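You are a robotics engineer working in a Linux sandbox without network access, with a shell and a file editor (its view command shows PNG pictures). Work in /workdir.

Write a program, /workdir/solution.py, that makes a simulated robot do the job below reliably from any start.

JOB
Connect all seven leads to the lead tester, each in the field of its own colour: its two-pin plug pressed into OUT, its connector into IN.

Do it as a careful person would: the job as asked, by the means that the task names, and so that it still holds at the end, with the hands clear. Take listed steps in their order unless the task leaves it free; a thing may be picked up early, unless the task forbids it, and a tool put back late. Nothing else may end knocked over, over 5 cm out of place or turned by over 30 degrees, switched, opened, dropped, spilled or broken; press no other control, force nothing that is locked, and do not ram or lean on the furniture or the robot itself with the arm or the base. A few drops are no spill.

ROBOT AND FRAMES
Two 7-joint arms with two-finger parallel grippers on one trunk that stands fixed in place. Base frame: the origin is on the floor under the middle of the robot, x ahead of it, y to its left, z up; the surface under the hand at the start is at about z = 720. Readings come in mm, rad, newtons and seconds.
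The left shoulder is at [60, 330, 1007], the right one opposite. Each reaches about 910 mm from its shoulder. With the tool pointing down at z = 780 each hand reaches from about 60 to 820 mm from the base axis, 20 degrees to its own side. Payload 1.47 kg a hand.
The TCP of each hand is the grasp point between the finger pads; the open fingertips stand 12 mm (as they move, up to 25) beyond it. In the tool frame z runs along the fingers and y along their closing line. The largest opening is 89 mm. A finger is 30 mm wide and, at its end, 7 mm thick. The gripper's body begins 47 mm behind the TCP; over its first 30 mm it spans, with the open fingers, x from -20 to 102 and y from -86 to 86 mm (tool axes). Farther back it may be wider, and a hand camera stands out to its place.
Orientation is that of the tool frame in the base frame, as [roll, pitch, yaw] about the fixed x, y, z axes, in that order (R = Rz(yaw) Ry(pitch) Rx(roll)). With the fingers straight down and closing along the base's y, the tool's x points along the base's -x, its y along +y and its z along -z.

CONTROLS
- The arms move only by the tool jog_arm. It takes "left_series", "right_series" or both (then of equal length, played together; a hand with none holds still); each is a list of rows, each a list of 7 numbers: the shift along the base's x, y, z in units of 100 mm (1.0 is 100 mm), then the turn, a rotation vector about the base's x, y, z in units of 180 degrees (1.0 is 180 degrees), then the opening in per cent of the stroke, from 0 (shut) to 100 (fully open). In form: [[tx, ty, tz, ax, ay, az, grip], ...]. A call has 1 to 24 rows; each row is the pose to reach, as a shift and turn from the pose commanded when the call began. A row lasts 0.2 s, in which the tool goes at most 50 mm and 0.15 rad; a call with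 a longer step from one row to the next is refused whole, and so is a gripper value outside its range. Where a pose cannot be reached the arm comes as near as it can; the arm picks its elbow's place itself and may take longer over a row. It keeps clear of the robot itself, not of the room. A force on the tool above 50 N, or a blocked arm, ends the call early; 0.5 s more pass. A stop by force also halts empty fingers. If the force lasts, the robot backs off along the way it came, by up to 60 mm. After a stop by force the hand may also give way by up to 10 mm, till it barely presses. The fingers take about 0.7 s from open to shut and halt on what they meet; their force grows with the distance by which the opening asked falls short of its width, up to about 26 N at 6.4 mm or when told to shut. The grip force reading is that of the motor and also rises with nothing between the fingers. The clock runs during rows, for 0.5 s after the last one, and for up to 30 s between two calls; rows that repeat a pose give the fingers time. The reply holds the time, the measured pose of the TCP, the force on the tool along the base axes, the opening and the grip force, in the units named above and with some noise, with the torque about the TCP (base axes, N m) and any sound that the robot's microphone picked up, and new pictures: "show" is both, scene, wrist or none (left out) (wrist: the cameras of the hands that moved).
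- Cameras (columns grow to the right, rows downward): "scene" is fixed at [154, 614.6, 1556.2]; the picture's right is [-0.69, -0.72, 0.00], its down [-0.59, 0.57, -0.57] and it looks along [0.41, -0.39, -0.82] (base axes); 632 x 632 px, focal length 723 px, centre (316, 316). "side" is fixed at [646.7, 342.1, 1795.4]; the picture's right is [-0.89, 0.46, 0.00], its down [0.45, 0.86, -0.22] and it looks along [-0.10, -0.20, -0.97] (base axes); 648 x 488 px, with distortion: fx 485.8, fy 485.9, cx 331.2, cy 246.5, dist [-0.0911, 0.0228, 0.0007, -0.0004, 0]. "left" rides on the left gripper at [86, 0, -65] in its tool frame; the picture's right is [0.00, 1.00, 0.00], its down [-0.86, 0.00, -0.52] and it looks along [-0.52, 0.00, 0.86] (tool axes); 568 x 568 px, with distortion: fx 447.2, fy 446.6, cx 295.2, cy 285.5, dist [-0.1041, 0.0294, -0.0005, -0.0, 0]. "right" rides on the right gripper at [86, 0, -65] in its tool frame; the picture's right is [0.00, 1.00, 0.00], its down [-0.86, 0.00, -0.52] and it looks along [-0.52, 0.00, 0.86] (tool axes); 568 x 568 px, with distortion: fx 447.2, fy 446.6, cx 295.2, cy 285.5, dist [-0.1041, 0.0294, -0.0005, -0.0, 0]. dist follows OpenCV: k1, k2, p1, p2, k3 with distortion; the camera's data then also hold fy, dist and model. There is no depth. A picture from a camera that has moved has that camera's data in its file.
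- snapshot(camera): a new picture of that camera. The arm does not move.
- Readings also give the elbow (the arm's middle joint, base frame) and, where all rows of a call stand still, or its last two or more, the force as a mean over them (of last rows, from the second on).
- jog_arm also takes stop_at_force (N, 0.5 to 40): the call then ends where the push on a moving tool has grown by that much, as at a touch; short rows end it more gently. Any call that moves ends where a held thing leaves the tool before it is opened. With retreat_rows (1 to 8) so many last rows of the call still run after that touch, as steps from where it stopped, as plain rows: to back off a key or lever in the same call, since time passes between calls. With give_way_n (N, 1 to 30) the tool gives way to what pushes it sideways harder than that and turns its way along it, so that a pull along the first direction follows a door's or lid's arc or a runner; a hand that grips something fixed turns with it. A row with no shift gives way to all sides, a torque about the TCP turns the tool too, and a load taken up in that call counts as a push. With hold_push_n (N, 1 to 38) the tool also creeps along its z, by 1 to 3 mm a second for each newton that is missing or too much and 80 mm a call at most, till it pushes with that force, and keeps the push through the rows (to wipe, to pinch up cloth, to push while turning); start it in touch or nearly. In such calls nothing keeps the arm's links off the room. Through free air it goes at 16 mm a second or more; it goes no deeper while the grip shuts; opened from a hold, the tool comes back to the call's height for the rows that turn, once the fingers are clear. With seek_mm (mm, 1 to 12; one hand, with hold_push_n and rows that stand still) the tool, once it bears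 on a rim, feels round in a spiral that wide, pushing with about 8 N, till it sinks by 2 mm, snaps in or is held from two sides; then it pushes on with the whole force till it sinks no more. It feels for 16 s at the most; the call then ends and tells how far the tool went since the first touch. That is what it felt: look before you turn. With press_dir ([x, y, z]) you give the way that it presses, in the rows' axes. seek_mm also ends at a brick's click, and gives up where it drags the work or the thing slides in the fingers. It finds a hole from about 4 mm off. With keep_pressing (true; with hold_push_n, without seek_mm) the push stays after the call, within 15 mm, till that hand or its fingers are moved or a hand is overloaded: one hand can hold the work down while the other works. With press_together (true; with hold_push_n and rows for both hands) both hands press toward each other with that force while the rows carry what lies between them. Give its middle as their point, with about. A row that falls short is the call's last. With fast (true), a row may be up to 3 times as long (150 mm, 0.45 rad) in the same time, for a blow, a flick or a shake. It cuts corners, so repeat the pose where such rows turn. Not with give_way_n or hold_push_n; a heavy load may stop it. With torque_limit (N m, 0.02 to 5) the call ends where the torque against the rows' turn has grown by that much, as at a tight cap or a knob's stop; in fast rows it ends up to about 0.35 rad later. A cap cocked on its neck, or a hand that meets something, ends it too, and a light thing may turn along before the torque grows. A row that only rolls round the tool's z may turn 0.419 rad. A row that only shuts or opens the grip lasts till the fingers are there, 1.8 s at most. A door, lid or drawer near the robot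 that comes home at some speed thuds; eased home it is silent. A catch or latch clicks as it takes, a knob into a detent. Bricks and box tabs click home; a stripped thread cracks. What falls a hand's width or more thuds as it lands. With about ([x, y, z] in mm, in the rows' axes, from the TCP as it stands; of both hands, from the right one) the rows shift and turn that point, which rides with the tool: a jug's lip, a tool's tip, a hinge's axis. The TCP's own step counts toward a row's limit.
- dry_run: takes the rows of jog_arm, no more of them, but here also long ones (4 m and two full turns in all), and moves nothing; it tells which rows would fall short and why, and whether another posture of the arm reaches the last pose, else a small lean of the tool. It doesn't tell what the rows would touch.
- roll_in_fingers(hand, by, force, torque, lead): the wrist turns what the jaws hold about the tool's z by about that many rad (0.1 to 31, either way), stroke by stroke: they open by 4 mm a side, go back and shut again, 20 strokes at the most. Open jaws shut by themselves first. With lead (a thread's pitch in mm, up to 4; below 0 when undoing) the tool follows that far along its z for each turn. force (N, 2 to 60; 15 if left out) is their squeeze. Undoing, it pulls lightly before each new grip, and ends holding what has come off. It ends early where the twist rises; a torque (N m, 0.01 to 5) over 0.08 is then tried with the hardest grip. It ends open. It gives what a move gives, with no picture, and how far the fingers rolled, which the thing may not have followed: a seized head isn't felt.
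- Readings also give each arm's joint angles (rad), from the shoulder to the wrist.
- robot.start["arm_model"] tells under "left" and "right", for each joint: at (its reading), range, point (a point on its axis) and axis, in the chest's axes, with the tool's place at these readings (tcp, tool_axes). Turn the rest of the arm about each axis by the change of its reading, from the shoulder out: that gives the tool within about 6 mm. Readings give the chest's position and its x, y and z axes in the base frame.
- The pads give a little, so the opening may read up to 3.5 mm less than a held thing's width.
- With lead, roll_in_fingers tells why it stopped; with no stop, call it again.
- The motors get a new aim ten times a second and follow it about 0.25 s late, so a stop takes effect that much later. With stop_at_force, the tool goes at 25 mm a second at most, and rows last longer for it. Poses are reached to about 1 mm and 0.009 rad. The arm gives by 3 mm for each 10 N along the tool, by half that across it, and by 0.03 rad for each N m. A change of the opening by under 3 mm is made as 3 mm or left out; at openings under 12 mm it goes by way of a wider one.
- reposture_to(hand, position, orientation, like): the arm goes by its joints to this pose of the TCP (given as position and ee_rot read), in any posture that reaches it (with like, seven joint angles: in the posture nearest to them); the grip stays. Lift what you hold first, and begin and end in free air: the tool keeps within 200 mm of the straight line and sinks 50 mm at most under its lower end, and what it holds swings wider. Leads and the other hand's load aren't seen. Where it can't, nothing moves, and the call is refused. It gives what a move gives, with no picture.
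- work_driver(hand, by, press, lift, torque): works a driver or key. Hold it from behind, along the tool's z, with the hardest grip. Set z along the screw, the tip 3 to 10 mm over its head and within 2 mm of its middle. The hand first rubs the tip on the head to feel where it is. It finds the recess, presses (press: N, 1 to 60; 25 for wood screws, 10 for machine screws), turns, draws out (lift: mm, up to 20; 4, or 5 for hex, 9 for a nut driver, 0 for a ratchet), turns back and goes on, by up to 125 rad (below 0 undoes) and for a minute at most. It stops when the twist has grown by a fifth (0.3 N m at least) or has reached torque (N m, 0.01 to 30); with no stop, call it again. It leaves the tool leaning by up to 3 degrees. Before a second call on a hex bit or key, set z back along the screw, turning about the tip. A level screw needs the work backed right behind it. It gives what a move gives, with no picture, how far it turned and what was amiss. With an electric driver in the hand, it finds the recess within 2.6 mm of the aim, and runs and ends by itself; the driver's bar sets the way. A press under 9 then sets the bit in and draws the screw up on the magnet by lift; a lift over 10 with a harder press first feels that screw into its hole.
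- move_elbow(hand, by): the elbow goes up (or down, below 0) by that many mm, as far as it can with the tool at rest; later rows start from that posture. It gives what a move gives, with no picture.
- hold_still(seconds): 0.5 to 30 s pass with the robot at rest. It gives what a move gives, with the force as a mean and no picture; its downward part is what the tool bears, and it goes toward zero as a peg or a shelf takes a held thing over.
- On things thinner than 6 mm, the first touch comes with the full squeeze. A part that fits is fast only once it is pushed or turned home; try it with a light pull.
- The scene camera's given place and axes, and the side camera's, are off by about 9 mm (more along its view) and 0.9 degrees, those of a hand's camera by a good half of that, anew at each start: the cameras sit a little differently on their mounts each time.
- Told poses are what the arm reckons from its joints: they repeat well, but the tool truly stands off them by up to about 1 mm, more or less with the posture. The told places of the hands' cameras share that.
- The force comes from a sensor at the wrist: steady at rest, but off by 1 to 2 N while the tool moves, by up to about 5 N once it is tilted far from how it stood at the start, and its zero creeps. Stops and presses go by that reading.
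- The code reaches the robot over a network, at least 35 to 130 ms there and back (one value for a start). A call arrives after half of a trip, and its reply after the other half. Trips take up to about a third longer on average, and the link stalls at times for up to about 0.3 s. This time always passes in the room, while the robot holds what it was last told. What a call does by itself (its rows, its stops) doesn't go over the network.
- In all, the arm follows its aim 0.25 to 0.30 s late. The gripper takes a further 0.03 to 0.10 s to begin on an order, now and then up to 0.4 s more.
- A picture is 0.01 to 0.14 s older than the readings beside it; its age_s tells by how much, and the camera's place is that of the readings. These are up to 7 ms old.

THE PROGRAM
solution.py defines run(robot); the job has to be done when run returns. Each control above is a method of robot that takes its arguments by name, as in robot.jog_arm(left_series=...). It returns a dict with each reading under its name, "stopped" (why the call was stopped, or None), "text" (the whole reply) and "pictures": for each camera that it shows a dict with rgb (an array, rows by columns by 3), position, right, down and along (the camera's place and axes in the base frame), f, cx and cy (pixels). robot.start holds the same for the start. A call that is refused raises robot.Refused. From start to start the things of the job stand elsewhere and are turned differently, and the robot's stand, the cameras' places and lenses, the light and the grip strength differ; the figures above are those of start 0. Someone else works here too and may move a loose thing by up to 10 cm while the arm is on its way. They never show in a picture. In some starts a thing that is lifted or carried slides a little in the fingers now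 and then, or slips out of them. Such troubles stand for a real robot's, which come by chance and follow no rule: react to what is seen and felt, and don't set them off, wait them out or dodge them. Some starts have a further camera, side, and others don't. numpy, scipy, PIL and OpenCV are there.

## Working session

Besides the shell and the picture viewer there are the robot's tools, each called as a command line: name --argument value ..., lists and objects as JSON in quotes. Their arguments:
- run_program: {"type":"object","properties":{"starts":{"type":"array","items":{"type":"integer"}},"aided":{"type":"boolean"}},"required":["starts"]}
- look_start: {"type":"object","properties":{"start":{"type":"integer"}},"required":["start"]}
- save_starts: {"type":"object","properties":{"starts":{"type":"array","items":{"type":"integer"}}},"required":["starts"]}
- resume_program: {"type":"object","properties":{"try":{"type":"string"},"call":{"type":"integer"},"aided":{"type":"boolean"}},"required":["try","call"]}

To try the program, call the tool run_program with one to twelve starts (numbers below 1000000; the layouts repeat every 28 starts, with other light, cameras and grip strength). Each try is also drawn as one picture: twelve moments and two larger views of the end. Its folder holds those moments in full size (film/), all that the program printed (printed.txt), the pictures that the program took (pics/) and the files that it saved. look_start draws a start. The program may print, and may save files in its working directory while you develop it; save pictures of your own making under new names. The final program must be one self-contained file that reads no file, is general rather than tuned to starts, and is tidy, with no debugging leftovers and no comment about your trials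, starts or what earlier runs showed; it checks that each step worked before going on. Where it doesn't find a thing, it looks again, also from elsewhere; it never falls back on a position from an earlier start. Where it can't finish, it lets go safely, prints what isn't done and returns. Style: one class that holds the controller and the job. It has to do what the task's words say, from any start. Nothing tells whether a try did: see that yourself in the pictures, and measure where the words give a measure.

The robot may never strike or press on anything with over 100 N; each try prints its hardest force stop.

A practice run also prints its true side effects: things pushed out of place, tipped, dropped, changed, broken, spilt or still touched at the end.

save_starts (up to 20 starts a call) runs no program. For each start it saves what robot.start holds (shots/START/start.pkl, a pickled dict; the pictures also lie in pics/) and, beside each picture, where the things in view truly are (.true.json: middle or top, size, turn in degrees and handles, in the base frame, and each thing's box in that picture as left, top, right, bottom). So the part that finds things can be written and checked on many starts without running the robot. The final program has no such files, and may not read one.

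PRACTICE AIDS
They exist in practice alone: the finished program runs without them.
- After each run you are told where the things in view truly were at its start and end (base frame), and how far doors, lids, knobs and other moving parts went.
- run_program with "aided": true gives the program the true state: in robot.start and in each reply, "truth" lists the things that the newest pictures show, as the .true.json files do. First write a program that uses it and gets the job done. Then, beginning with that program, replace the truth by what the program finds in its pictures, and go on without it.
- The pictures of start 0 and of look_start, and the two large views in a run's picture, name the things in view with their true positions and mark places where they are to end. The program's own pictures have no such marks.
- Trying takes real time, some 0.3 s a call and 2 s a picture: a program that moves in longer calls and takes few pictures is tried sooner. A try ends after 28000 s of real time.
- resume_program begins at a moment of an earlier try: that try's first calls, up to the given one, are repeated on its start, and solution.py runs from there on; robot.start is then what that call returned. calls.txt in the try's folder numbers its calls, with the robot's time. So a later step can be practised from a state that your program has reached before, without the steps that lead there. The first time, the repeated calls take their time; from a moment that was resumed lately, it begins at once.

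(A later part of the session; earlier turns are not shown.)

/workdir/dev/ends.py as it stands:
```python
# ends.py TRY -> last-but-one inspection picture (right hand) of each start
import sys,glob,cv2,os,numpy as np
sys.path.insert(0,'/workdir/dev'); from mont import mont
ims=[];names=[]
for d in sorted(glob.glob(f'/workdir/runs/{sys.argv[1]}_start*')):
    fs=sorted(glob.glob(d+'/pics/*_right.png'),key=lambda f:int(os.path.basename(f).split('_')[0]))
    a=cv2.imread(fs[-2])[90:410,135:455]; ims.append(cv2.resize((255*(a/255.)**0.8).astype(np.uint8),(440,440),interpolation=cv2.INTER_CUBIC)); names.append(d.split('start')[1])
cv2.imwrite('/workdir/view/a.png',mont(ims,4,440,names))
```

run_program --starts '[367,368,369,370,377,378,379,380,381,385,386,387]'

```text
start 367: the program ran to its end; ended at 3147 s after 1511 calls; force stops 0; side effects: none; picture: runs/040_start367/film.png
truly, at the start (base frame, mm): black lead middle [680.0, -324.0, 723.0]; black lead plug middle [654.0, -215.0, 727.0], turned 0.0 degrees; black lead connector middle [706.0, -217.0, 727.0], turned 0.0 degrees; red lead middle [878.0, 385.0, 723.0]; red lead plug middle [830.0, 283.0, 727.0], turned 168.0 degrees; red lead connector middle [881.0, 274.0, 727.0], turned 168.0 degrees; white lead middle [488.0, -241.0, 723.0]; white lead plug middle [493.0, -129.0, 727.0], turned -16.0 degrees; white lead connector middle [543.0, -146.0, 727.0], turned -16.0 degrees; blue lead middle [530.0, 419.0, 723.0]; blue lead plug middle [502.0, 311.0, 727.0], turned 178.0 degrees; blue lead connector middle [554.0, 312.0, 727.0], turned 178.0 degrees; brown lead middle [750.0, 73.0, 723.0]; brown lead plug middle [753.0, 185.0, 727.0], turned -15.0 degrees; brown lead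 connector middle [803.0, 170.0, 727.0], turned -15.0 degrees; green lead middle [736.0, 374.0, 723.0]
truly, at the end (base frame, mm): black lead middle [640.0, 95.0, 866.0]; black lead plug middle [650.0, 127.0, 785.0], turned 72.0 degrees; black lead connector middle [597.0, 145.0, 787.0], turned 70.0 degrees; red lead middle [619.0, 59.0, 799.0]; red lead plug middle [635.0, 81.0, 785.0], turned 71.0 degrees; red lead connector middle [582.0, 99.0, 787.0], turned 71.0 degrees; white lead middle [578.0, 75.0, 801.0]; white lead plug middle [620.0, 36.0, 786.0], turned -109.0 degrees; white lead connector middle [567.0, 55.0, 790.0], turned 72.0 degrees; blue lead middle [574.0, -1.0, 802.0]; blue lead plug middle [604.0, -10.0, 785.0], turned 71.0 degrees; blue lead connector middle [551.0, 7.0, 788.0], turned 72.0 degrees; brown lead middle [405.0, 41.0, 765.0]; brown lead plug middle [418.0, 41.0, 728.0], turned -26.0 degrees; brown lead connector middle [437.0, -59.0, 729.0], turned 48.0 degrees; green lead middle [425.0, 39.0, 746.0]
s have not got it
grey setback: it is not where it was
white setback: stopped in row 1 (right hand): the force on the tool changed by as much as was asked; the commanded pose now lies on the row's line, as far along as the tool got
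white setback: stopped in row 1 (right hand): the force on the tool changed by as much as was asked; the commanded pose now lies on the row's line, as far along as the tool got
white setback: stopped in row 1 (right hand): the force on the tool changed by as much as was asked; the commanded pose now lies on the row's line, as far along as the tool got
white setback: stopped in row 1 (right hand): the force on the tool changed by as much as was asked; the commanded pose now lies on the row's line, as far along as the tool got
white setback: stopped in row 1 (right hand): the force on the tool changed by as much as was asked; the commanded pose now lies on the row's line, as far along as the tool got
white setback: stopped in row 10 (right hand): the held thing left the tool; the commanded pose is now the measured one
grey setback: it does not lie as it seemed to
grey setback: it is not where it was
grey setback: the fingers have not got it
grey setback: it does not lie as it seemed to
grey setback: stopped in row 1 (right hand): the force on the tool changed by as much as was asked; the commanded pose now lies on the row's line, as far along as the tool got
grey setback: it does not lie as it seemed to
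white setback: stopped in row 15 (left hand): the force on the tool changed by as much as was asked; the commanded pose now lies on the row's line, as far along as the tool got
white setback: it does not go in
left setback: stopped in row 10 (left hand): the force on the tool changed by as much as was asked; the commanded pose now lies on the row's line, as far along as the tool got
white setback: stopped in row 11 (left hand): the force on the tool changed by as much as was asked; the commanded pose now lies on the row's line, as far along as the tool got
grey setback: the fingers have not got it
grey setback: the fingers have not got it
grey setback: stopped in row 1 (right hand): the force on the tool changed by as much as was asked; the commanded pose now lies on the row's line, as far along as the tool got
grey setback: it does not lie as it seemed to
grey setback: the fingers have not got it
grey setback: the fingers have not got it
Not done: grey plug, grey connector, green plug, green connector, brown plug, brown connector

start 368: the program ran to its end; ended at 1529 s after 694 calls; force stops 0; side effects: none; picture: runs/040_start368/film.png
truly, at the start (base frame, mm): black lead middle [630.0, -374.0, 723.0]; black lead plug middle [604.0, -265.0, 727.0], turned 0.0 degrees; black lead connector middle [656.0, -267.0, 727.0], turned 0.0 degrees; red lead middle [767.0, 304.0, 723.0]; red lead plug middle [789.0, 194.0, 727.0], turned -155.0 degrees; red lead connector middle [835.0, 217.0, 727.0], turned -155.0 degrees; white lead middle [432.0, -352.0, 723.0]; white lead plug middle [393.0, -248.0, 727.0], turned 7.0 degrees; white lead connector middle [445.0, -243.0, 727.0], turned 7.0 degrees; blue lead middle [424.0, 304.0,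 723.0]; blue lead plug middle [430.0, 192.0, 727.0], turned -164.0 degrees; blue lead connector middle [479.0, 209.0, 727.0], turned -164.0 degrees; brown lead middle [829.0, -133.0, 723.0]; brown lead plug middle [784.0, -30.0, 727.0], turned 10.0 degrees; brown lead connector middle [836.0, -23.0, 727.0], turned 10.0 degrees; green lead middle [550.0, 344.0, 723.0]
truly, at the end (base frame, mm): black lead middle [589.0, 99.0, 813.0]; black lead plug middle [612.0, 139.0, 785.0], turned 94.0 degrees; black lead connector middle [555.0, 135.0, 787.0], turned 93.0 degrees; red lead middle [564.0, 82.0, 806.0]; red lead plug middle [615.0, 90.0, 786.0], turned 94.0 degrees; red lead connector middle [559.0, 86.0, 787.0], turned 93.0 degrees; white lead middle [619.0, 3.0, 860.0]; white lead plug middle [618.0, 43.0, 785.0], turned 94.0 degrees; white lead connector middle [562.0, 39.0, 787.0], turned 93.0 degrees; blue lead middle [577.0, -36.0, 808.0]; blue lead plug middle [622.0, -5.0, 785.0], turned 94.0 degrees; blue lead connector middle [566.0, -10.0, 787.0], turned 94.0 degrees; brown lead middle [624.0, -88.0, 820.0]; brown lead plug middle [625.0, -53.0, 785.0], turned 94.0 degrees; brown lead connector middle [569.0, -57.0, 787.0], turned 93.0 degrees; green lead middle [587.0, -123.0, 809.0]
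black setback: it does not lie as it seemed to
black setback: it does not go in
All seven leads are connected.

start 369: the program ran to its end; ended at 1834 s after 814 calls; force stops 1, the hardest at 50 N; side effects: none; picture: runs/040_start369/film.png
truly, at the start (base frame, mm): black lead middle [782.0, -166.0, 723.0]; black lead plug middle [718.0, -74.0, 727.0], turned 22.0 degrees; black lead connector middle [768.0, -56.0, 727.0], turned 22.0 degrees; red lead middle [773.0, 397.0, 723.0]; red lead plug middle [724.0, 296.0, 727.0], turned 168.0 degrees; red lead connector middle [775.0, 287.0, 727.0], turned 168.0 degrees; white lead middle [375.0, -266.0, 723.0]; white lead plug middle [389.0, -156.0, 727.0], turned -20.0 degrees; white lead connector middle [437.0, -175.0, 727.0], turned -20.0 degrees; blue lead middle [519.0, 462.0, 723.0]; blue lead plug middle [499.0, 352.0, 727.0], turned -177.0 degrees; blue lead connector middle [550.0, 356.0, 727.0], turned -177.0 degrees; brown lead middle [816.0, 18.0, 723.0]; brown lead plug middle [740.0, 100.0, 727.0], turned 30.0 degrees; brown lead connector middle [786.0, 124.0, 727.0], turned 30.0 degrees; green lead middle [612.0, 488.0, 723.0]
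truly, at the end (base frame, mm): black lead middle [620.0, 174.0, 844.0]; black lead plug middle [629.0, 216.0, 785.0], turned 75.0 degrees; black lead connector middle [574.0, 231.0, 787.0], turned 74.0 degrees; red lead middle [581.0, 153.0, 833.0]; red lead plug middle [616.0, 170.0, 785.0], turned 75.0 degrees; red lead connector middle [562.0, 184.0, 789.0], turned 75.0 degrees; white lead middle [579.0, 81.0, 834.0]; white lead plug middle [604.0, 124.0, 785.0], turned 75.0 degrees; white lead connector middle [550.0, 139.0, 787.0], turned 73.0 degrees; blue lead middle [566.0, 96.0, 810.0]; blue lead plug middle [591.0, 77.0, 785.0], turned 75.0 degrees; blue lead connector middle [537.0, 92.0, 788.0], turned 74.0 degrees; brown lead middle [559.0, -2.0, 819.0]; brown lead plug middle [578.0, 31.0, 785.0], turned 75.0 degrees; brown lead connector middle [524.0, 46.0, 787.0], turned 73.0 degrees; green lead middle [531.0, -28.0, 823.0]
white setback: it does not go in
white setback: it does not lie as it seemed to
white setback: it does not go in
white setback: stopped in row 1 (left hand): the force on the tool changed by as much as was asked; the commanded pose now lies on the row's line, as far along as the tool got
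black setback: stopped in row 10 (left hand): the force on the tool changed by as much as was asked; the commanded pose now lies on the row's line, as far along as the tool got
All seven leads are connected.

start 370: the program ran to its end; ended at 1304 s after 613 calls; force stops 0; side effects: none; picture: runs/040_start370/film.png
truly, at the start (base frame, mm): black lead middle [725.0, -159.0, 723.0]; black lead plug middle [701.0, -50.0, 727.0], turned -1.0 degrees; black lead connector middle [755.0, -54.0, 728.0], turned -1.0 degrees; red lead middle [796.0, 343.0, 723.0]; red lead plug middle [807.0, 231.0, 727.0], turned -161.0 degrees; red lead connector middle [855.0, 250.0, 727.0], turned -161.0 degrees; white lead middle [399.0, -165.0, 723.0]; white lead plug middle [401.0, -54.0, 727.0], turned -14.0 degrees; white lead connector middle [451.0, -68.0, 727.0], turned -14.0 degrees; blue lead middle [504.0, 373.0, 723.0]; blue lead plug middle [426.0, 293.0, 727.0], turned 149.0 degrees; blue lead connector middle [471.0, 268.0, 727.0], turned 149.0 degrees; brown lead middle [765.0, 43.0, 723.0]; brown lead plug middle [739.0, 152.0, 727.0], turned 0.0 degrees; brown lead connector middle [791.0, 149.0, 727.0], turned 0.0 degrees; green lead middle [712.0, 370.0, 723.0]
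truly, at the end (base frame, mm): black lead middle [603.0, 230.0, 867.0]; black lead plug middle [605.0, 261.0, 785.0], turned 88.0 degrees; black lead connector middle [549.0, 264.0, 787.0], turned 87.0 degrees; red lead middle [548.0, 211.0, 803.0]; red lead plug middle [603.0, 213.0, 785.0], turned 88.0 degrees; red lead connector middle [547.0, 215.0, 787.0], turned 87.0 degrees; white lead middle [595.0, 124.0, 859.0]; white lead plug middle [602.0, 166.0, 785.0], turned 88.0 degrees; white lead connector middle [546.0, 168.0, 787.0], turned 87.0 degrees; blue lead middle [554.0, 95.0, 813.0]; blue lead plug middle [600.0, 117.0, 785.0], turned 88.0 degrees; blue lead connector middle [544.0, 120.0, 787.0], turned 88.0 degrees; brown lead middle [584.0, 35.0, 822.0]; brown lead plug middle [598.0, 70.0, 785.0], turned 88.0 degrees; brown lead connector middle [542.0, 72.0, 787.0], turned 87.0 degrees; green lead middle [537.0, 22.0, 799.0]
grey setback: it does not go in
All seven leads are connected.

start 377: the program ran to its end; ended at 1439 s after 687 calls; force stops 0; side effects: none; picture: runs/040_start377/film.png
truly, at the start (base frame, mm): black lead middle [746.0, -175.0, 723.0]; black lead plug middle [704.0, -71.0, 727.0], turned 9.0 degrees; black lead connector middle [756.0, -65.0, 727.0], turned 11.0 degrees; red lead middle [734.0, 464.0, 723.0]; red lead plug middle [733.0, 352.0, 727.0], turned -167.0 degrees; red lead connector middle [784.0, 366.0, 727.0], turned -167.0 degrees; white lead middle [484.0, -284.0, 723.0]; white lead plug middle [488.0, -172.0, 727.0], turned -15.0 degrees; white lead connector middle [538.0, -188.0, 727.0], turned -15.0 degrees; blue lead middle [435.0, 478.0, 723.0]; blue lead plug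 middle [414.0, 368.0, 727.0], turned -177.0 degrees; blue lead connector middle [466.0, 373.0, 727.0], turned -177.0 degrees; brown lead middle [775.0, 67.0, 723.0]; brown lead plug middle [754.0, 177.0, 727.0], turned -2.0 degrees; brown lead connector middle [806.0, 173.0, 727.0], turned -2.0 degrees; green lead middle [624.0, 467.0, 723.0]
truly, at the end (base frame, mm): black lead middle [461.0, 205.0, 809.0]; black lead plug middle [516.0, 218.0, 785.0], turned 103.0 degrees; black lead connector middle [462.0, 205.0, 787.0], turned 103.0 degrees; red lead middle [490.0, 143.0, 807.0]; red lead plug middle [527.0, 171.0, 785.0], turned 103.0 degrees; red lead connector middle [473.0, 158.0, 787.0], turned 103.0 degrees; white lead middle [561.0, 139.0, 830.0]; white lead plug middle [538.0, 124.0, 785.0], turned 103.0 degrees; white lead connector middle [483.0, 113.0, 788.0], turned 103.0 degrees; blue lead middle [564.0, 68.0, 820.0]; blue lead plug middle [548.0, 77.0, 785.0], turned 103.0 degrees; blue lead connector middle [494.0, 65.0, 787.0], turned 102.0 degrees; brown lead middle [556.0, -6.0, 819.0]; brown lead plug middle [559.0, 30.0, 785.0], turned 103.0 degrees; brown lead connector middle [504.0, 18.0, 787.0], turned 102.0 degrees; green lead middle [527.0, -42.0, 807.0]
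blue setback: it does not go in
All seven leads are connected.

start 378: the program ran to its end; ended at 1173 s after 571 calls; force stops 0; side effects: none; picture: runs/040_start378/film.png
truly, at the start (base frame, mm): black lead middle [630.0, -274.0, 723.0]; black lead plug middle [604.0, -165.0, 727.0], turned 0.0 degrees; black lead connector middle [656.0, -167.0, 727.0], turned 0.0 degrees; red lead middle [838.0, 400.0, 723.0]; red lead plug middle [800.0, 294.0, 727.0], turned 174.0 degrees; red lead connector middle [852.0, 290.0, 727.0], turned 174.0 degrees; white lead middle [468.0, -297.0, 723.0]; white lead plug middle [498.0, -190.0, 727.0], turned -29.0 degrees; white lead connector middle [542.0, -216.0, 727.0], turned -29.0 degrees; blue lead middle [439.0, 423.0, 723.0]; blue lead plug middle [472.0, 316.0, 727.0], turned -150.0 degrees; blue lead connector middle [516.0, 344.0, 727.0], turned -150.0 degrees; brown lead middle [740.0, 114.0, 723.0]; brown lead plug middle [667.0, 199.0, 727.0], turned 27.0 degrees; brown lead connector middle [715.0, 222.0, 727.0], turned 27.0 degrees; green lead middle [581.0, 472.0, 723.0]
truly, at the end (base frame, mm): black lead middle [543.0, 204.0, 871.0]; black lead plug middle [535.0, 223.0, 785.0], turned 99.0 degrees; black lead connector middle [480.0, 214.0, 787.0], turned 98.0 degrees; red lead middle [500.0, 140.0, 803.0]; red lead plug middle [543.0, 175.0, 785.0], turned 99.0 degrees; red lead connector middle [487.0, 166.0, 788.0], turned 99.0 degrees; white lead middle [574.0, 144.0, 832.0]; white lead plug middle [550.0, 128.0, 785.0], turned 99.0 degrees; white lead connector middle [495.0, 120.0, 787.0], turned 98.0 degrees; blue lead middle [515.0, 47.0, 807.0]; blue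 lead plug middle [558.0, 80.0, 785.0], turned 99.0 degrees; blue lead connector middle [502.0, 71.0, 787.0], turned 99.0 degrees; brown lead middle [564.0, -2.0, 820.0]; brown lead plug middle [565.0, 33.0, 785.0], turned 99.0 degrees; brown lead connector middle [510.0, 25.0, 787.0], turned 98.0 degrees; green lead middle [532.0, -40.0, 807.0]
All seven leads are connected.

start 379: the program ran to its end; ended at 1096 s after 532 calls; force stops 0; side effects: none; picture: runs/040_start379/film.png
truly, at the start (base frame, mm): black lead middle [626.0, -274.0, 723.0]; black lead plug middle [604.0, -165.0, 727.0], turned 0.0 degrees; black lead connector middle [655.0, -168.0, 727.0], turned -4.0 degrees; red lead middle [723.0, 469.0, 723.0]; red lead plug middle [741.0, 358.0, 727.0], turned -158.0 degrees; red lead connector middle [788.0, 380.0, 727.0], turned -158.0 degrees; white lead middle [499.0, -285.0, 723.0]; white lead plug middle [444.0, -188.0, 727.0], turned 17.0 degrees; white lead connector middle [494.0, -175.0, 727.0], turned 17.0 degrees; blue lead middle [459.0, 482.0, 723.0]; blue lead plug middle [430.0, 373.0, 727.0], turned 178.0 degrees; blue lead connector middle [482.0, 374.0, 727.0], turned 178.0 degrees; brown lead middle [780.0, 12.0, 723.0]; brown lead plug middle [793.0, 123.0, 727.0], turned -20.0 degrees; brown lead connector middle [841.0, 103.0, 727.0], turned -20.0 degrees; green lead middle [625.0, 476.0, 723.0]
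truly, at the end (base frame, mm): black lead middle [613.0, 225.0, 868.0]; black lead plug middle [618.0, 255.0, 785.0], turned 84.0 degrees; black lead connector middle [561.0, 261.0, 787.0], turned 83.0 degrees; red lead middle [558.0, 211.0, 806.0]; red lead plug middle [613.0, 207.0, 785.0], turned 84.0 degrees; red lead connector middle [557.0, 213.0, 787.0], turned 83.0 degrees; white lead middle [596.0, 124.0, 863.0]; white lead plug middle [607.0, 160.0, 785.0], turned 84.0 degrees; white lead connector middle [552.0, 166.0, 787.0], turned 83.0 degrees; blue lead middle [568.0, 92.0, 814.0]; blue lead plug middle [602.0, 112.0, 785.0], turned 84.0 degrees; blue lead connector middle [547.0, 118.0, 787.0], turned 83.0 degrees; brown lead middle [584.0, 31.0, 820.0]; brown lead plug middle [597.0, 64.0, 785.0], turned 84.0 degrees; brown lead connector middle [541.0, 70.0, 787.0], turned 83.0 degrees; green lead middle [547.0, -1.0, 808.0]
All seven leads are connected.

start 380: the program ran to its end; ended at 1316 s after 616 calls; force stops 0; side effects: none; picture: runs/040_start380/film.png
truly, at the start (base frame, mm): black lead middle [628.0, -281.0, 723.0]; black lead plug middle [606.0, -171.0, 727.0], turned -2.0 degrees; black lead connector middle [658.0, -175.0, 727.0], turned -2.0 degrees; red lead middle [873.0, 314.0, 723.0]; red lead plug middle [825.0, 212.0, 727.0], turned 169.0 degrees; red lead connector middle [877.0, 204.0, 727.0], turned 169.0 degrees; white lead middle [376.0, -264.0, 723.0]; white lead plug middle [400.0, -155.0, 727.0], turned -25.0 degrees; white lead connector middle [446.0, -179.0, 727.0], turned -25.0 degrees; blue lead middle [524.0, 445.0, 723.0]; blue lead plug middle [484.0, 340.0, 727.0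], turned 172.0 degrees; blue lead connector middle [536.0, 335.0, 727.0], turned 172.0 degrees; brown lead middle [708.0, -9.0, 723.0]; brown lead plug middle [731.0, 98.0, 727.0], turned -21.0 degrees; brown lead connector middle [778.0, 78.0, 727.0], turned -21.0 degrees; green lead middle [709.0, 442.0, 723.0]
truly, at the end (base frame, mm): black lead middle [540.0, 205.0, 873.0]; black lead plug middle [531.0, 213.0, 785.0], turned 106.0 degrees; black lead connector middle [477.0, 198.0, 787.0], turned 105.0 degrees; red lead middle [494.0, 147.0, 804.0]; red lead plug middle [544.0, 167.0, 785.0], turned 106.0 degrees; red lead connector middle [491.0, 151.0, 787.0], turned 105.0 degrees; white lead middle [567.0, 88.0, 864.0]; white lead plug middle [558.0, 121.0, 785.0], turned 106.0 degrees; white lead connector middle [504.0, 106.0, 787.0], turned 105.0 degrees; blue lead middle [536.0, 40.0, 805.0]; blue lead plug middle [571.0, 75.0, 785.0], turned 106.0 degrees; blue lead connector middle [518.0, 59.0, 787.0], turned 106.0 degrees; brown lead middle [577.0, -7.0, 809.0]; brown lead plug middle [585.0, 29.0, 785.0], turned 106.0 degrees; brown lead connector middle [531.0, 14.0, 787.0], turned 105.0 degrees; green lead middle [547.0, -37.0, 803.0]
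All seven leads are connected.

start 381: the program ran to its end; ended at 1214 s after 568 calls; force stops 0; side effects: none; picture: runs/040_start381/film.png
truly, at the start (base frame, mm): black lead middle [680.0, -324.0, 723.0]; black lead plug middle [654.0, -215.0, 727.0], turned 0.0 degrees; black lead connector middle [706.0, -217.0, 727.0], turned 0.0 degrees; red lead middle [784.0, 434.0, 723.0]; red lead plug middle [790.0, 322.0, 727.0], turned -164.0 degrees; red lead connector middle [839.0, 339.0, 727.0], turned -164.0 degrees; white lead middle [508.0, -349.0, 723.0]; white lead plug middle [542.0, -243.0, 727.0], turned -31.0 degrees; white lead connector middle [586.0, -272.0, 727.0], turned -31.0 degrees; blue lead middle [513.0, 299.0, 723.0]; blue lead plug middle [434.0, 219.0, 727.0], turned 149.0 degrees; blue lead connector middle [480.0, 194.0, 727.0], turned 149.0 degrees; brown lead middle [691.0, 57.0, 723.0]; brown lead plug middle [738.0, 158.0, 727.0], turned -38.0 degrees; brown lead connector middle [778.0, 125.0, 727.0], turned -38.0 degrees; green lead middle [589.0, 380.0, 723.0]
truly, at the end (base frame, mm): black lead middle [625.0, 145.0, 869.0]; black lead plug middle [622.0, 173.0, 785.0], turned 95.0 degrees; black lead connector middle [566.0, 168.0, 787.0], turned 94.0 degrees; red lead middle [592.0, 93.0, 817.0]; red lead plug middle [626.0, 124.0, 785.0], turned 95.0 degrees; red lead connector middle [570.0, 120.0, 787.0], turned 94.0 degrees; white lead middle [633.0, 30.0, 845.0]; white lead plug middle [630.0, 77.0, 785.0], turned 95.0 degrees; white lead connector middle [574.0, 72.0, 787.0], turned 94.0 degrees; blue lead middle [582.0, 21.0, 802.0]; blue lead plug middle [634.0, 29.0, 785.0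], turned 95.0 degrees; blue lead connector middle [579.0, 24.0, 787.0], turned 94.0 degrees; brown lead middle [656.0, -46.0, 857.0]; brown lead plug middle [638.0, -19.0, 785.0], turned 95.0 degrees; brown lead connector middle [582.0, -24.0, 787.0], turned 95.0 degrees; green lead middle [602.0, -102.0, 803.0]
All seven leads are connected.

start 385: the program ran to its end; ended at 1396 s after 609 calls; force stops 0; side effects: none; picture: runs/040_start385/film.png
truly, at the start (base frame, mm): black lead middle [721.0, -263.0, 723.0]; black lead plug middle [703.0, -153.0, 727.0], turned -4.0 degrees; black lead connector middle [755.0, -158.0, 727.0], turned -4.0 degrees; red lead middle [832.0, 440.0, 723.0]; red lead plug middle [801.0, 332.0, 727.0], turned 178.0 degrees; red lead connector middle [853.0, 332.0, 727.0], turned 178.0 degrees; white lead middle [560.0, -274.0, 723.0]; white lead plug middle [568.0, -163.0, 727.0], turned -17.0 degrees; white lead connector middle [617.0, -180.0, 727.0], turned -17.0 degrees; blue lead middle [511.0, 470.0, 723.0]; blue lead plug middle [521.0, 359.0, 727.0], turned -162.0 degrees; blue lead connector middle [569.0, 377.0, 727.0], turned -162.0 degrees; brown lead middle [776.0, 27.0, 723.0]; brown lead plug middle [798.0, 136.0, 727.0], turned -24.0 degrees; brown lead connector middle [844.0, 113.0, 727.0], turned -24.0 degrees; green lead middle [715.0, 477.0, 723.0]
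truly, at the end (base frame, mm): black lead middle [638.0, 198.0, 824.0]; black lead plug middle [685.0, 232.0, 785.0], turned 76.0 degrees; black lead connector middle [631.0, 246.0, 787.0], turned -105.0 degrees; red lead middle [618.0, 194.0, 808.0]; red lead plug middle [673.0, 186.0, 785.0], turned 76.0 degrees; red lead connector middle [619.0, 199.0, 787.0], turned 75.0 degrees; white lead middle [647.0, 101.0, 861.0]; white lead plug middle [661.0, 139.0, 785.0], turned 76.0 degrees; white lead connector middle [607.0, 153.0, 787.0], turned 74.0 degrees; blue lead middle [613.0, 77.0, 815.0]; blue lead plug middle [649.0, 92.0, 785.0], turned 76.0 degrees; blue lead connector middle [595.0, 107.0, 787.0], turned 74.0 degrees; brown lead middle [622.0, 12.0, 826.0]; brown lead plug middle [637.0, 46.0, 785.0], turned 76.0 degrees; brown lead connector middle [583.0, 60.0, 787.0], turned 74.0 degrees; green lead middle [590.0, -16.0, 818.0]
All seven leads are connected.

start 386: the program ran to its end; ended at 2152 s after 1030 calls; force stops 0; side effects: none; picture: runs/040_start386/film.png
truly, at the start (base frame, mm): black lead middle [629.0, -274.0, 723.0]; black lead plug middle [604.0, -165.0, 727.0], turned 0.0 degrees; black lead connector middle [656.0, -167.0, 727.0], turned 0.0 degrees; red lead middle [718.0, 476.0, 724.0]; red lead plug middle [733.0, 364.0, 728.0], turned -160.0 degrees; red lead connector middle [780.0, 386.0, 727.0], turned -159.0 degrees; white lead middle [507.0, -271.0, 723.0]; white lead plug middle [431.0, -189.0, 727.0], turned 30.0 degrees; white lead connector middle [477.0, -165.0, 727.0], turned 30.0 degrees; blue lead middle [547.0, 454.0, 723.0]; blue lead plug middle [473.0, 371.0, 727.0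], turned 152.0 degrees; blue lead connector middle [519.0, 348.0, 727.0], turned 152.0 degrees; brown lead middle [725.0, 70.0, 723.0]; brown lead plug middle [731.0, 182.0, 727.0], turned -16.0 degrees; brown lead connector middle [781.0, 165.0, 727.0], turned -16.0 degrees; green lead middle [672.0, 441.0, 724.0]
truly, at the end (base frame, mm): black lead middle [605.0, 198.0, 866.0]; black lead plug middle [613.0, 232.0, 785.0], turned 79.0 degrees; black lead connector middle [558.0, 242.0, 787.0], turned 78.0 degrees; red lead middle [546.0, 185.0, 806.0]; red lead plug middle [604.0, 184.0, 785.0], turned 79.0 degrees; red lead connector middle [549.0, 195.0, 787.0], turned 78.0 degrees; white lead middle [583.0, 97.0, 859.0]; white lead plug middle [595.0, 137.0, 785.0], turned 79.0 degrees; white lead connector middle [540.0, 147.0, 787.0], turned 78.0 degrees; blue lead middle [551.0, 75.0, 815.0]; blue lead plug middle [586.0, 90.0, 785.0], turned 79.0 degrees; blue lead connector middle [531.0, 101.0, 787.0], turned 78.0 degrees; brown lead middle [571.0, 12.0, 810.0]; brown lead plug middle [577.0, 43.0, 785.0], turned 79.0 degrees; brown lead connector middle [522.0, 53.0, 787.0], turned 78.0 degrees; green lead middle [557.0, -29.0, 803.0]
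grey setback: it does not go in
grey setback: it does not lie as it seemed to
grey setback: the fingers have not got it
grey setback: it does not lie as it seemed to
grey setback: it does not lie as it seemed to
grey setback: it does not lie as it seemed to
red setback: it is not where it was
grey setback: it does not lie as it seemed to
grey setback: the arm cannot change its posture
All seven leads are connected.

start 387: the program ran to its end; ended at 1295 s after 628 calls; force stops 0; side effects: none; picture: runs/040_start387/film.png
truly, at the start (base frame, mm): black lead middle [630.0, -274.0, 723.0]; black lead plug middle [604.0, -165.0, 727.0], turned 0.0 degrees; black lead connector middle [656.0, -167.0, 727.0], turned 0.0 degrees; red lead middle [806.0, 469.0, 723.0]; red lead plug middle [731.0, 385.0, 727.0], turned 152.0 degrees; red lead connector middle [778.0, 362.0, 727.0], turned 152.0 degrees; white lead middle [464.0, -285.0, 723.0]; white lead plug middle [488.0, -175.0, 727.0], turned -26.0 degrees; white lead connector middle [534.0, -200.0, 727.0], turned -26.0 degrees; blue lead middle [517.0, 466.0, 723.0]; blue lead plug middle [498.0, 356.0, 727.0], turned -177.0 degrees; blue lead connector middle [549.0, 361.0, 727.0], turned -177.0 degrees; brown lead middle [751.0, 59.0, 723.0]; brown lead plug middle [762.0, 170.0, 727.0], turned -19.0 degrees; brown lead connector middle [811.0, 151.0, 727.0], turned -19.0 degrees; green lead middle [658.0, 450.0, 723.0]
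truly, at the end (base frame, mm): black lead middle [563.0, 215.0, 870.0]; black lead plug middle [554.0, 235.0, 785.0], turned 102.0 degrees; black lead connector middle [499.0, 223.0, 787.0], turned 102.0 degrees; red lead middle [587.0, 182.0, 820.0]; red lead plug middle [564.0, 188.0, 785.0], turned 102.0 degrees; red lead connector middle [509.0, 176.0, 787.0], turned 102.0 degrees; white lead middle [584.0, 121.0, 872.0]; white lead plug middle [574.0, 141.0, 785.0], turned 102.0 degrees; white lead connector middle [520.0, 129.0, 787.0], turned 102.0 degrees; blue lead middle [536.0, 78.0, 818.0]; blue lead plug middle [584.0, 94.0, 785.0], turned 102.0 degrees; blue lead connector middle [530.0, 82.0, 787.0], turned 102.0 degrees; brown lead middle [596.0, 9.0, 826.0]; brown lead plug middle [594.0, 47.0, 785.0], turned 102.0 degrees; brown lead connector middle [539.0, 36.0, 788.0], turned 101.0 degrees; green lead middle [555.0, -13.0, 803.0]
red setback: the fingers have not got it
All seven leads are connected.
```

```bash
cd /workdir && cat src/[a-m]*.py | cmp - solution.py && echo same && wc -l solution.py && ls runs | tail -14 && python dev/ends.py 040
```

```text
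same
2029 solution.py
039_start355
039_start356
040_start367
040_start368
040_start369
040_start370
040_start377
040_start378
040_start379
040_start380
040_start381
040_start385
040_start386
040_start387
```

```bash
cd /workdir && cat runs/040_start367/printed.txt | head -150
```

```text
grey setback: stopped in row 1 (right hand): the force on the tool changed by as much as was asked; the commanded pose now lies on the row's line, as far along as the tool got
grey setback: it is not where it was
grey setback: stopped in row 14 (right hand): the force on the tool changed by as much as was asked; the commanded pose now lies on the row's line, as far along as the tool got
grey setback: it does not go in
grey setback: the fingers have not got it
grey setback: it is not where it was
white setback: stopped in row 1 (right hand): the force on the tool changed by as much as was asked; the commanded pose now lies on the row's line, as far along as the tool got
white setback: stopped in row 1 (right hand): the force on the tool changed by as much as was asked; the commanded pose now lies on the row's line, as far along as the tool got
white setback: stopped in row 1 (right hand): the force on the tool changed by as much as was asked; the commanded pose now lies on the row's line, as far along as the tool got
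white setback: stopped in row 1 (right hand): the force on the tool changed by as much as was asked; the commanded pose now lies on the row's line, as far along as the tool got
white setback: stopped in row 1 (right hand): the force on the tool changed by as much as was asked; the commanded pose now lies on the row's line, as far along as the tool got
white setback: stopped in row 10 (right hand): the held thing left the tool; the commanded pose is now the measured one
grey setback: it does not lie as it seemed to
grey setback: it is not where it was
grey setback: the fingers have not got it
grey setback: it does not lie as it seemed to
grey setback: stopped in row 1 (right hand): the force on the tool changed by as much as was asked; the commanded pose now lies on the row's line, as far along as the tool got
grey setback: it does not lie as it seemed to
white setback: stopped in row 15 (left hand): the force on the tool changed by as much as was asked; the commanded pose now lies on the row's line, as far along as the tool got
white setback: it does not go in
left setback: stopped in row 10 (left hand): the force on the tool changed by as much as was asked; the commanded pose now lies on the row's line, as far along as the tool got
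white setback: stopped in row 11 (left hand): the force on the tool changed by as much as was asked; the commanded pose now lies on the row's line, as far along as the tool got
grey setback: the fingers have not got it
grey setback: the fingers have not got it
grey setback: stopped in row 1 (right hand): the force on the tool changed by as much as was asked; the commanded pose now lies on the row's line, as far along as the tool got
grey setback: it does not lie as it seemed to
grey setback: the fingers have not got it
grey setback: the fingers have not got it
Not done: grey plug, grey connector, green plug, green connector, brown plug, brown connector
```

View /workdir/view/a.png

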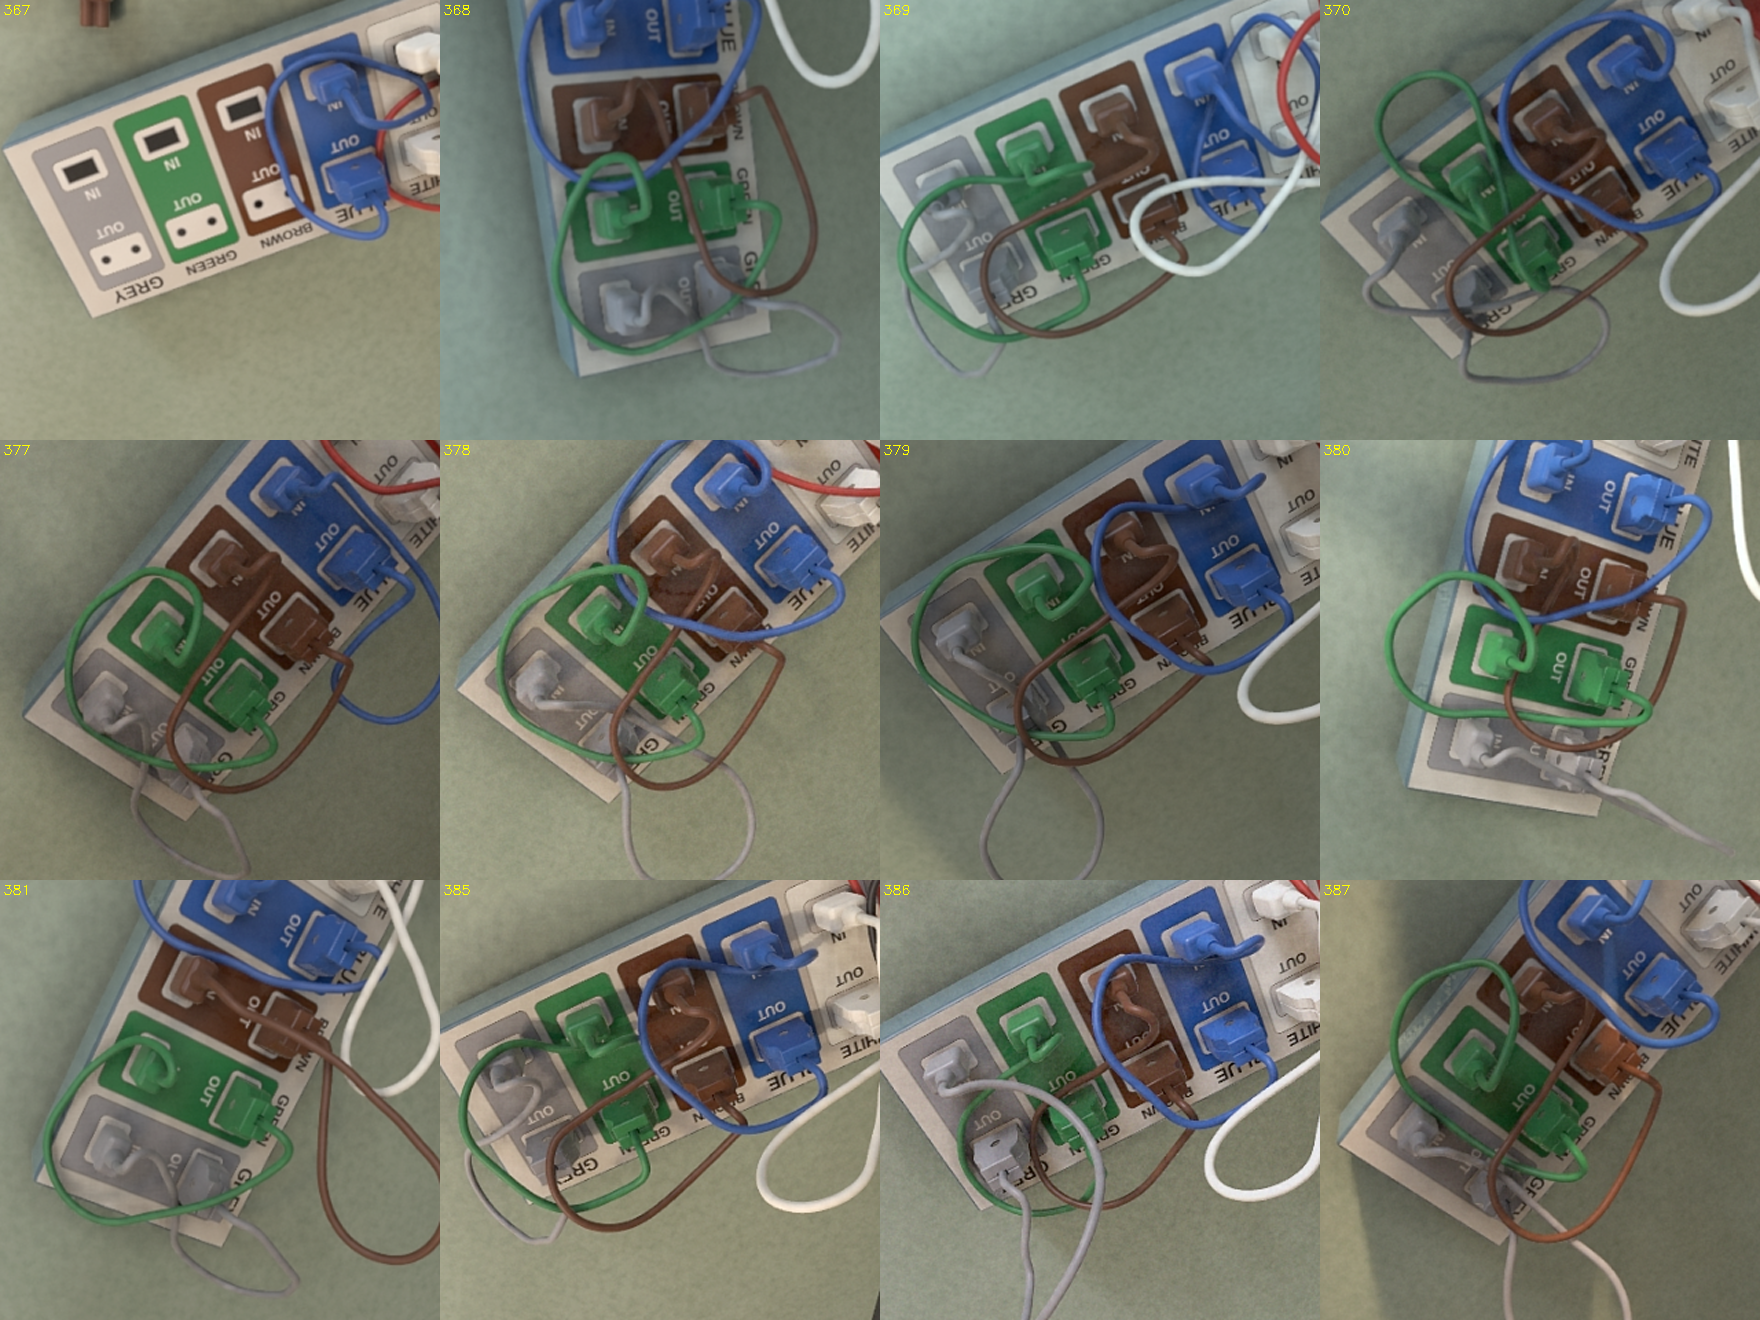

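```bash
cd /workdir && ls runs/040_start367 && ls runs/040_start367/film && ls runs/040_start367/pics | wc -l && cat dev/pm.py && cat dev/ends.py
```

```text
calls.txt
film
film.png
pics
printed.txt
solution.py
00_0s.png
01_53s.png
02_171s.png
03_278s.png
04_434s.png
05_675s.png
06_1042s.png
07_1287s.png
08_1589s.png
09_1965s.png
10_2704s.png
11_3147s.png
740
# pm.py cols size TRY:START n|a-b ... -> montage of a final-form try's pictures
import sys,glob,cv2,os,numpy as np
sys.path.insert(0,'/workdir/dev'); from mont import mont
cols,size=int(sys.argv[1]),int(sys.argv[2]); fs=[];names=[]
for a in sys.argv[3:]:
    if ':' in a: t,s=a.split(':'); allf=sorted(glob.glob(f'/workdir/runs/{t}_start{s}/pics/*.png'),key=lambda f:int(os.path.basename(f).split('_')[0])); num=[int(os.path.basename(f).split('_')[0]) for f in allf]; continue
    if '-' in a: lo,hi=map(int,a.split('-')); sel=[f for f,n in zip(allf,num) if lo<=n<=hi]
    else: sel=[[f for f,n in zip(allf,num) if n<=int(a)][-1]]
    fs+=sel; names+=[s+':'+os.path.basename(f)[:-4] for f in sel]
cv2.imwrite('/workdir/view/a.png',mont([(255*(cv2.imread(f)/255.)**0.8).astype(np.uint8) for f in fs],cols,size,names))
# ends.py TRY -> last-but-one inspection picture (right hand) of each start
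import sys,glob,cv2,os,numpy as np
sys.path.insert(0,'/workdir/dev'); from mont import mont
ims=[];names=[]
for d in sorted(glob.glob(f'/workdir/runs/{sys.argv[1]}_start*')):
    fs=sorted(glob.glob(d+'/pics/*_right.png'),key=lambda f:int(os.path.basename(f).split('_')[0]))
    a=cv2.imread(fs[-2])[90:410,135:455]; ims.append(cv2.resize((255*(a/255.)**0.8).astype(np.uint8),(440,440),interpolation=cv2.INTER_CUBIC)); names.append(d.split('start')[1])
cv2.imwrite('/workdir/view/a.png',mont(ims,4,440,names))
```

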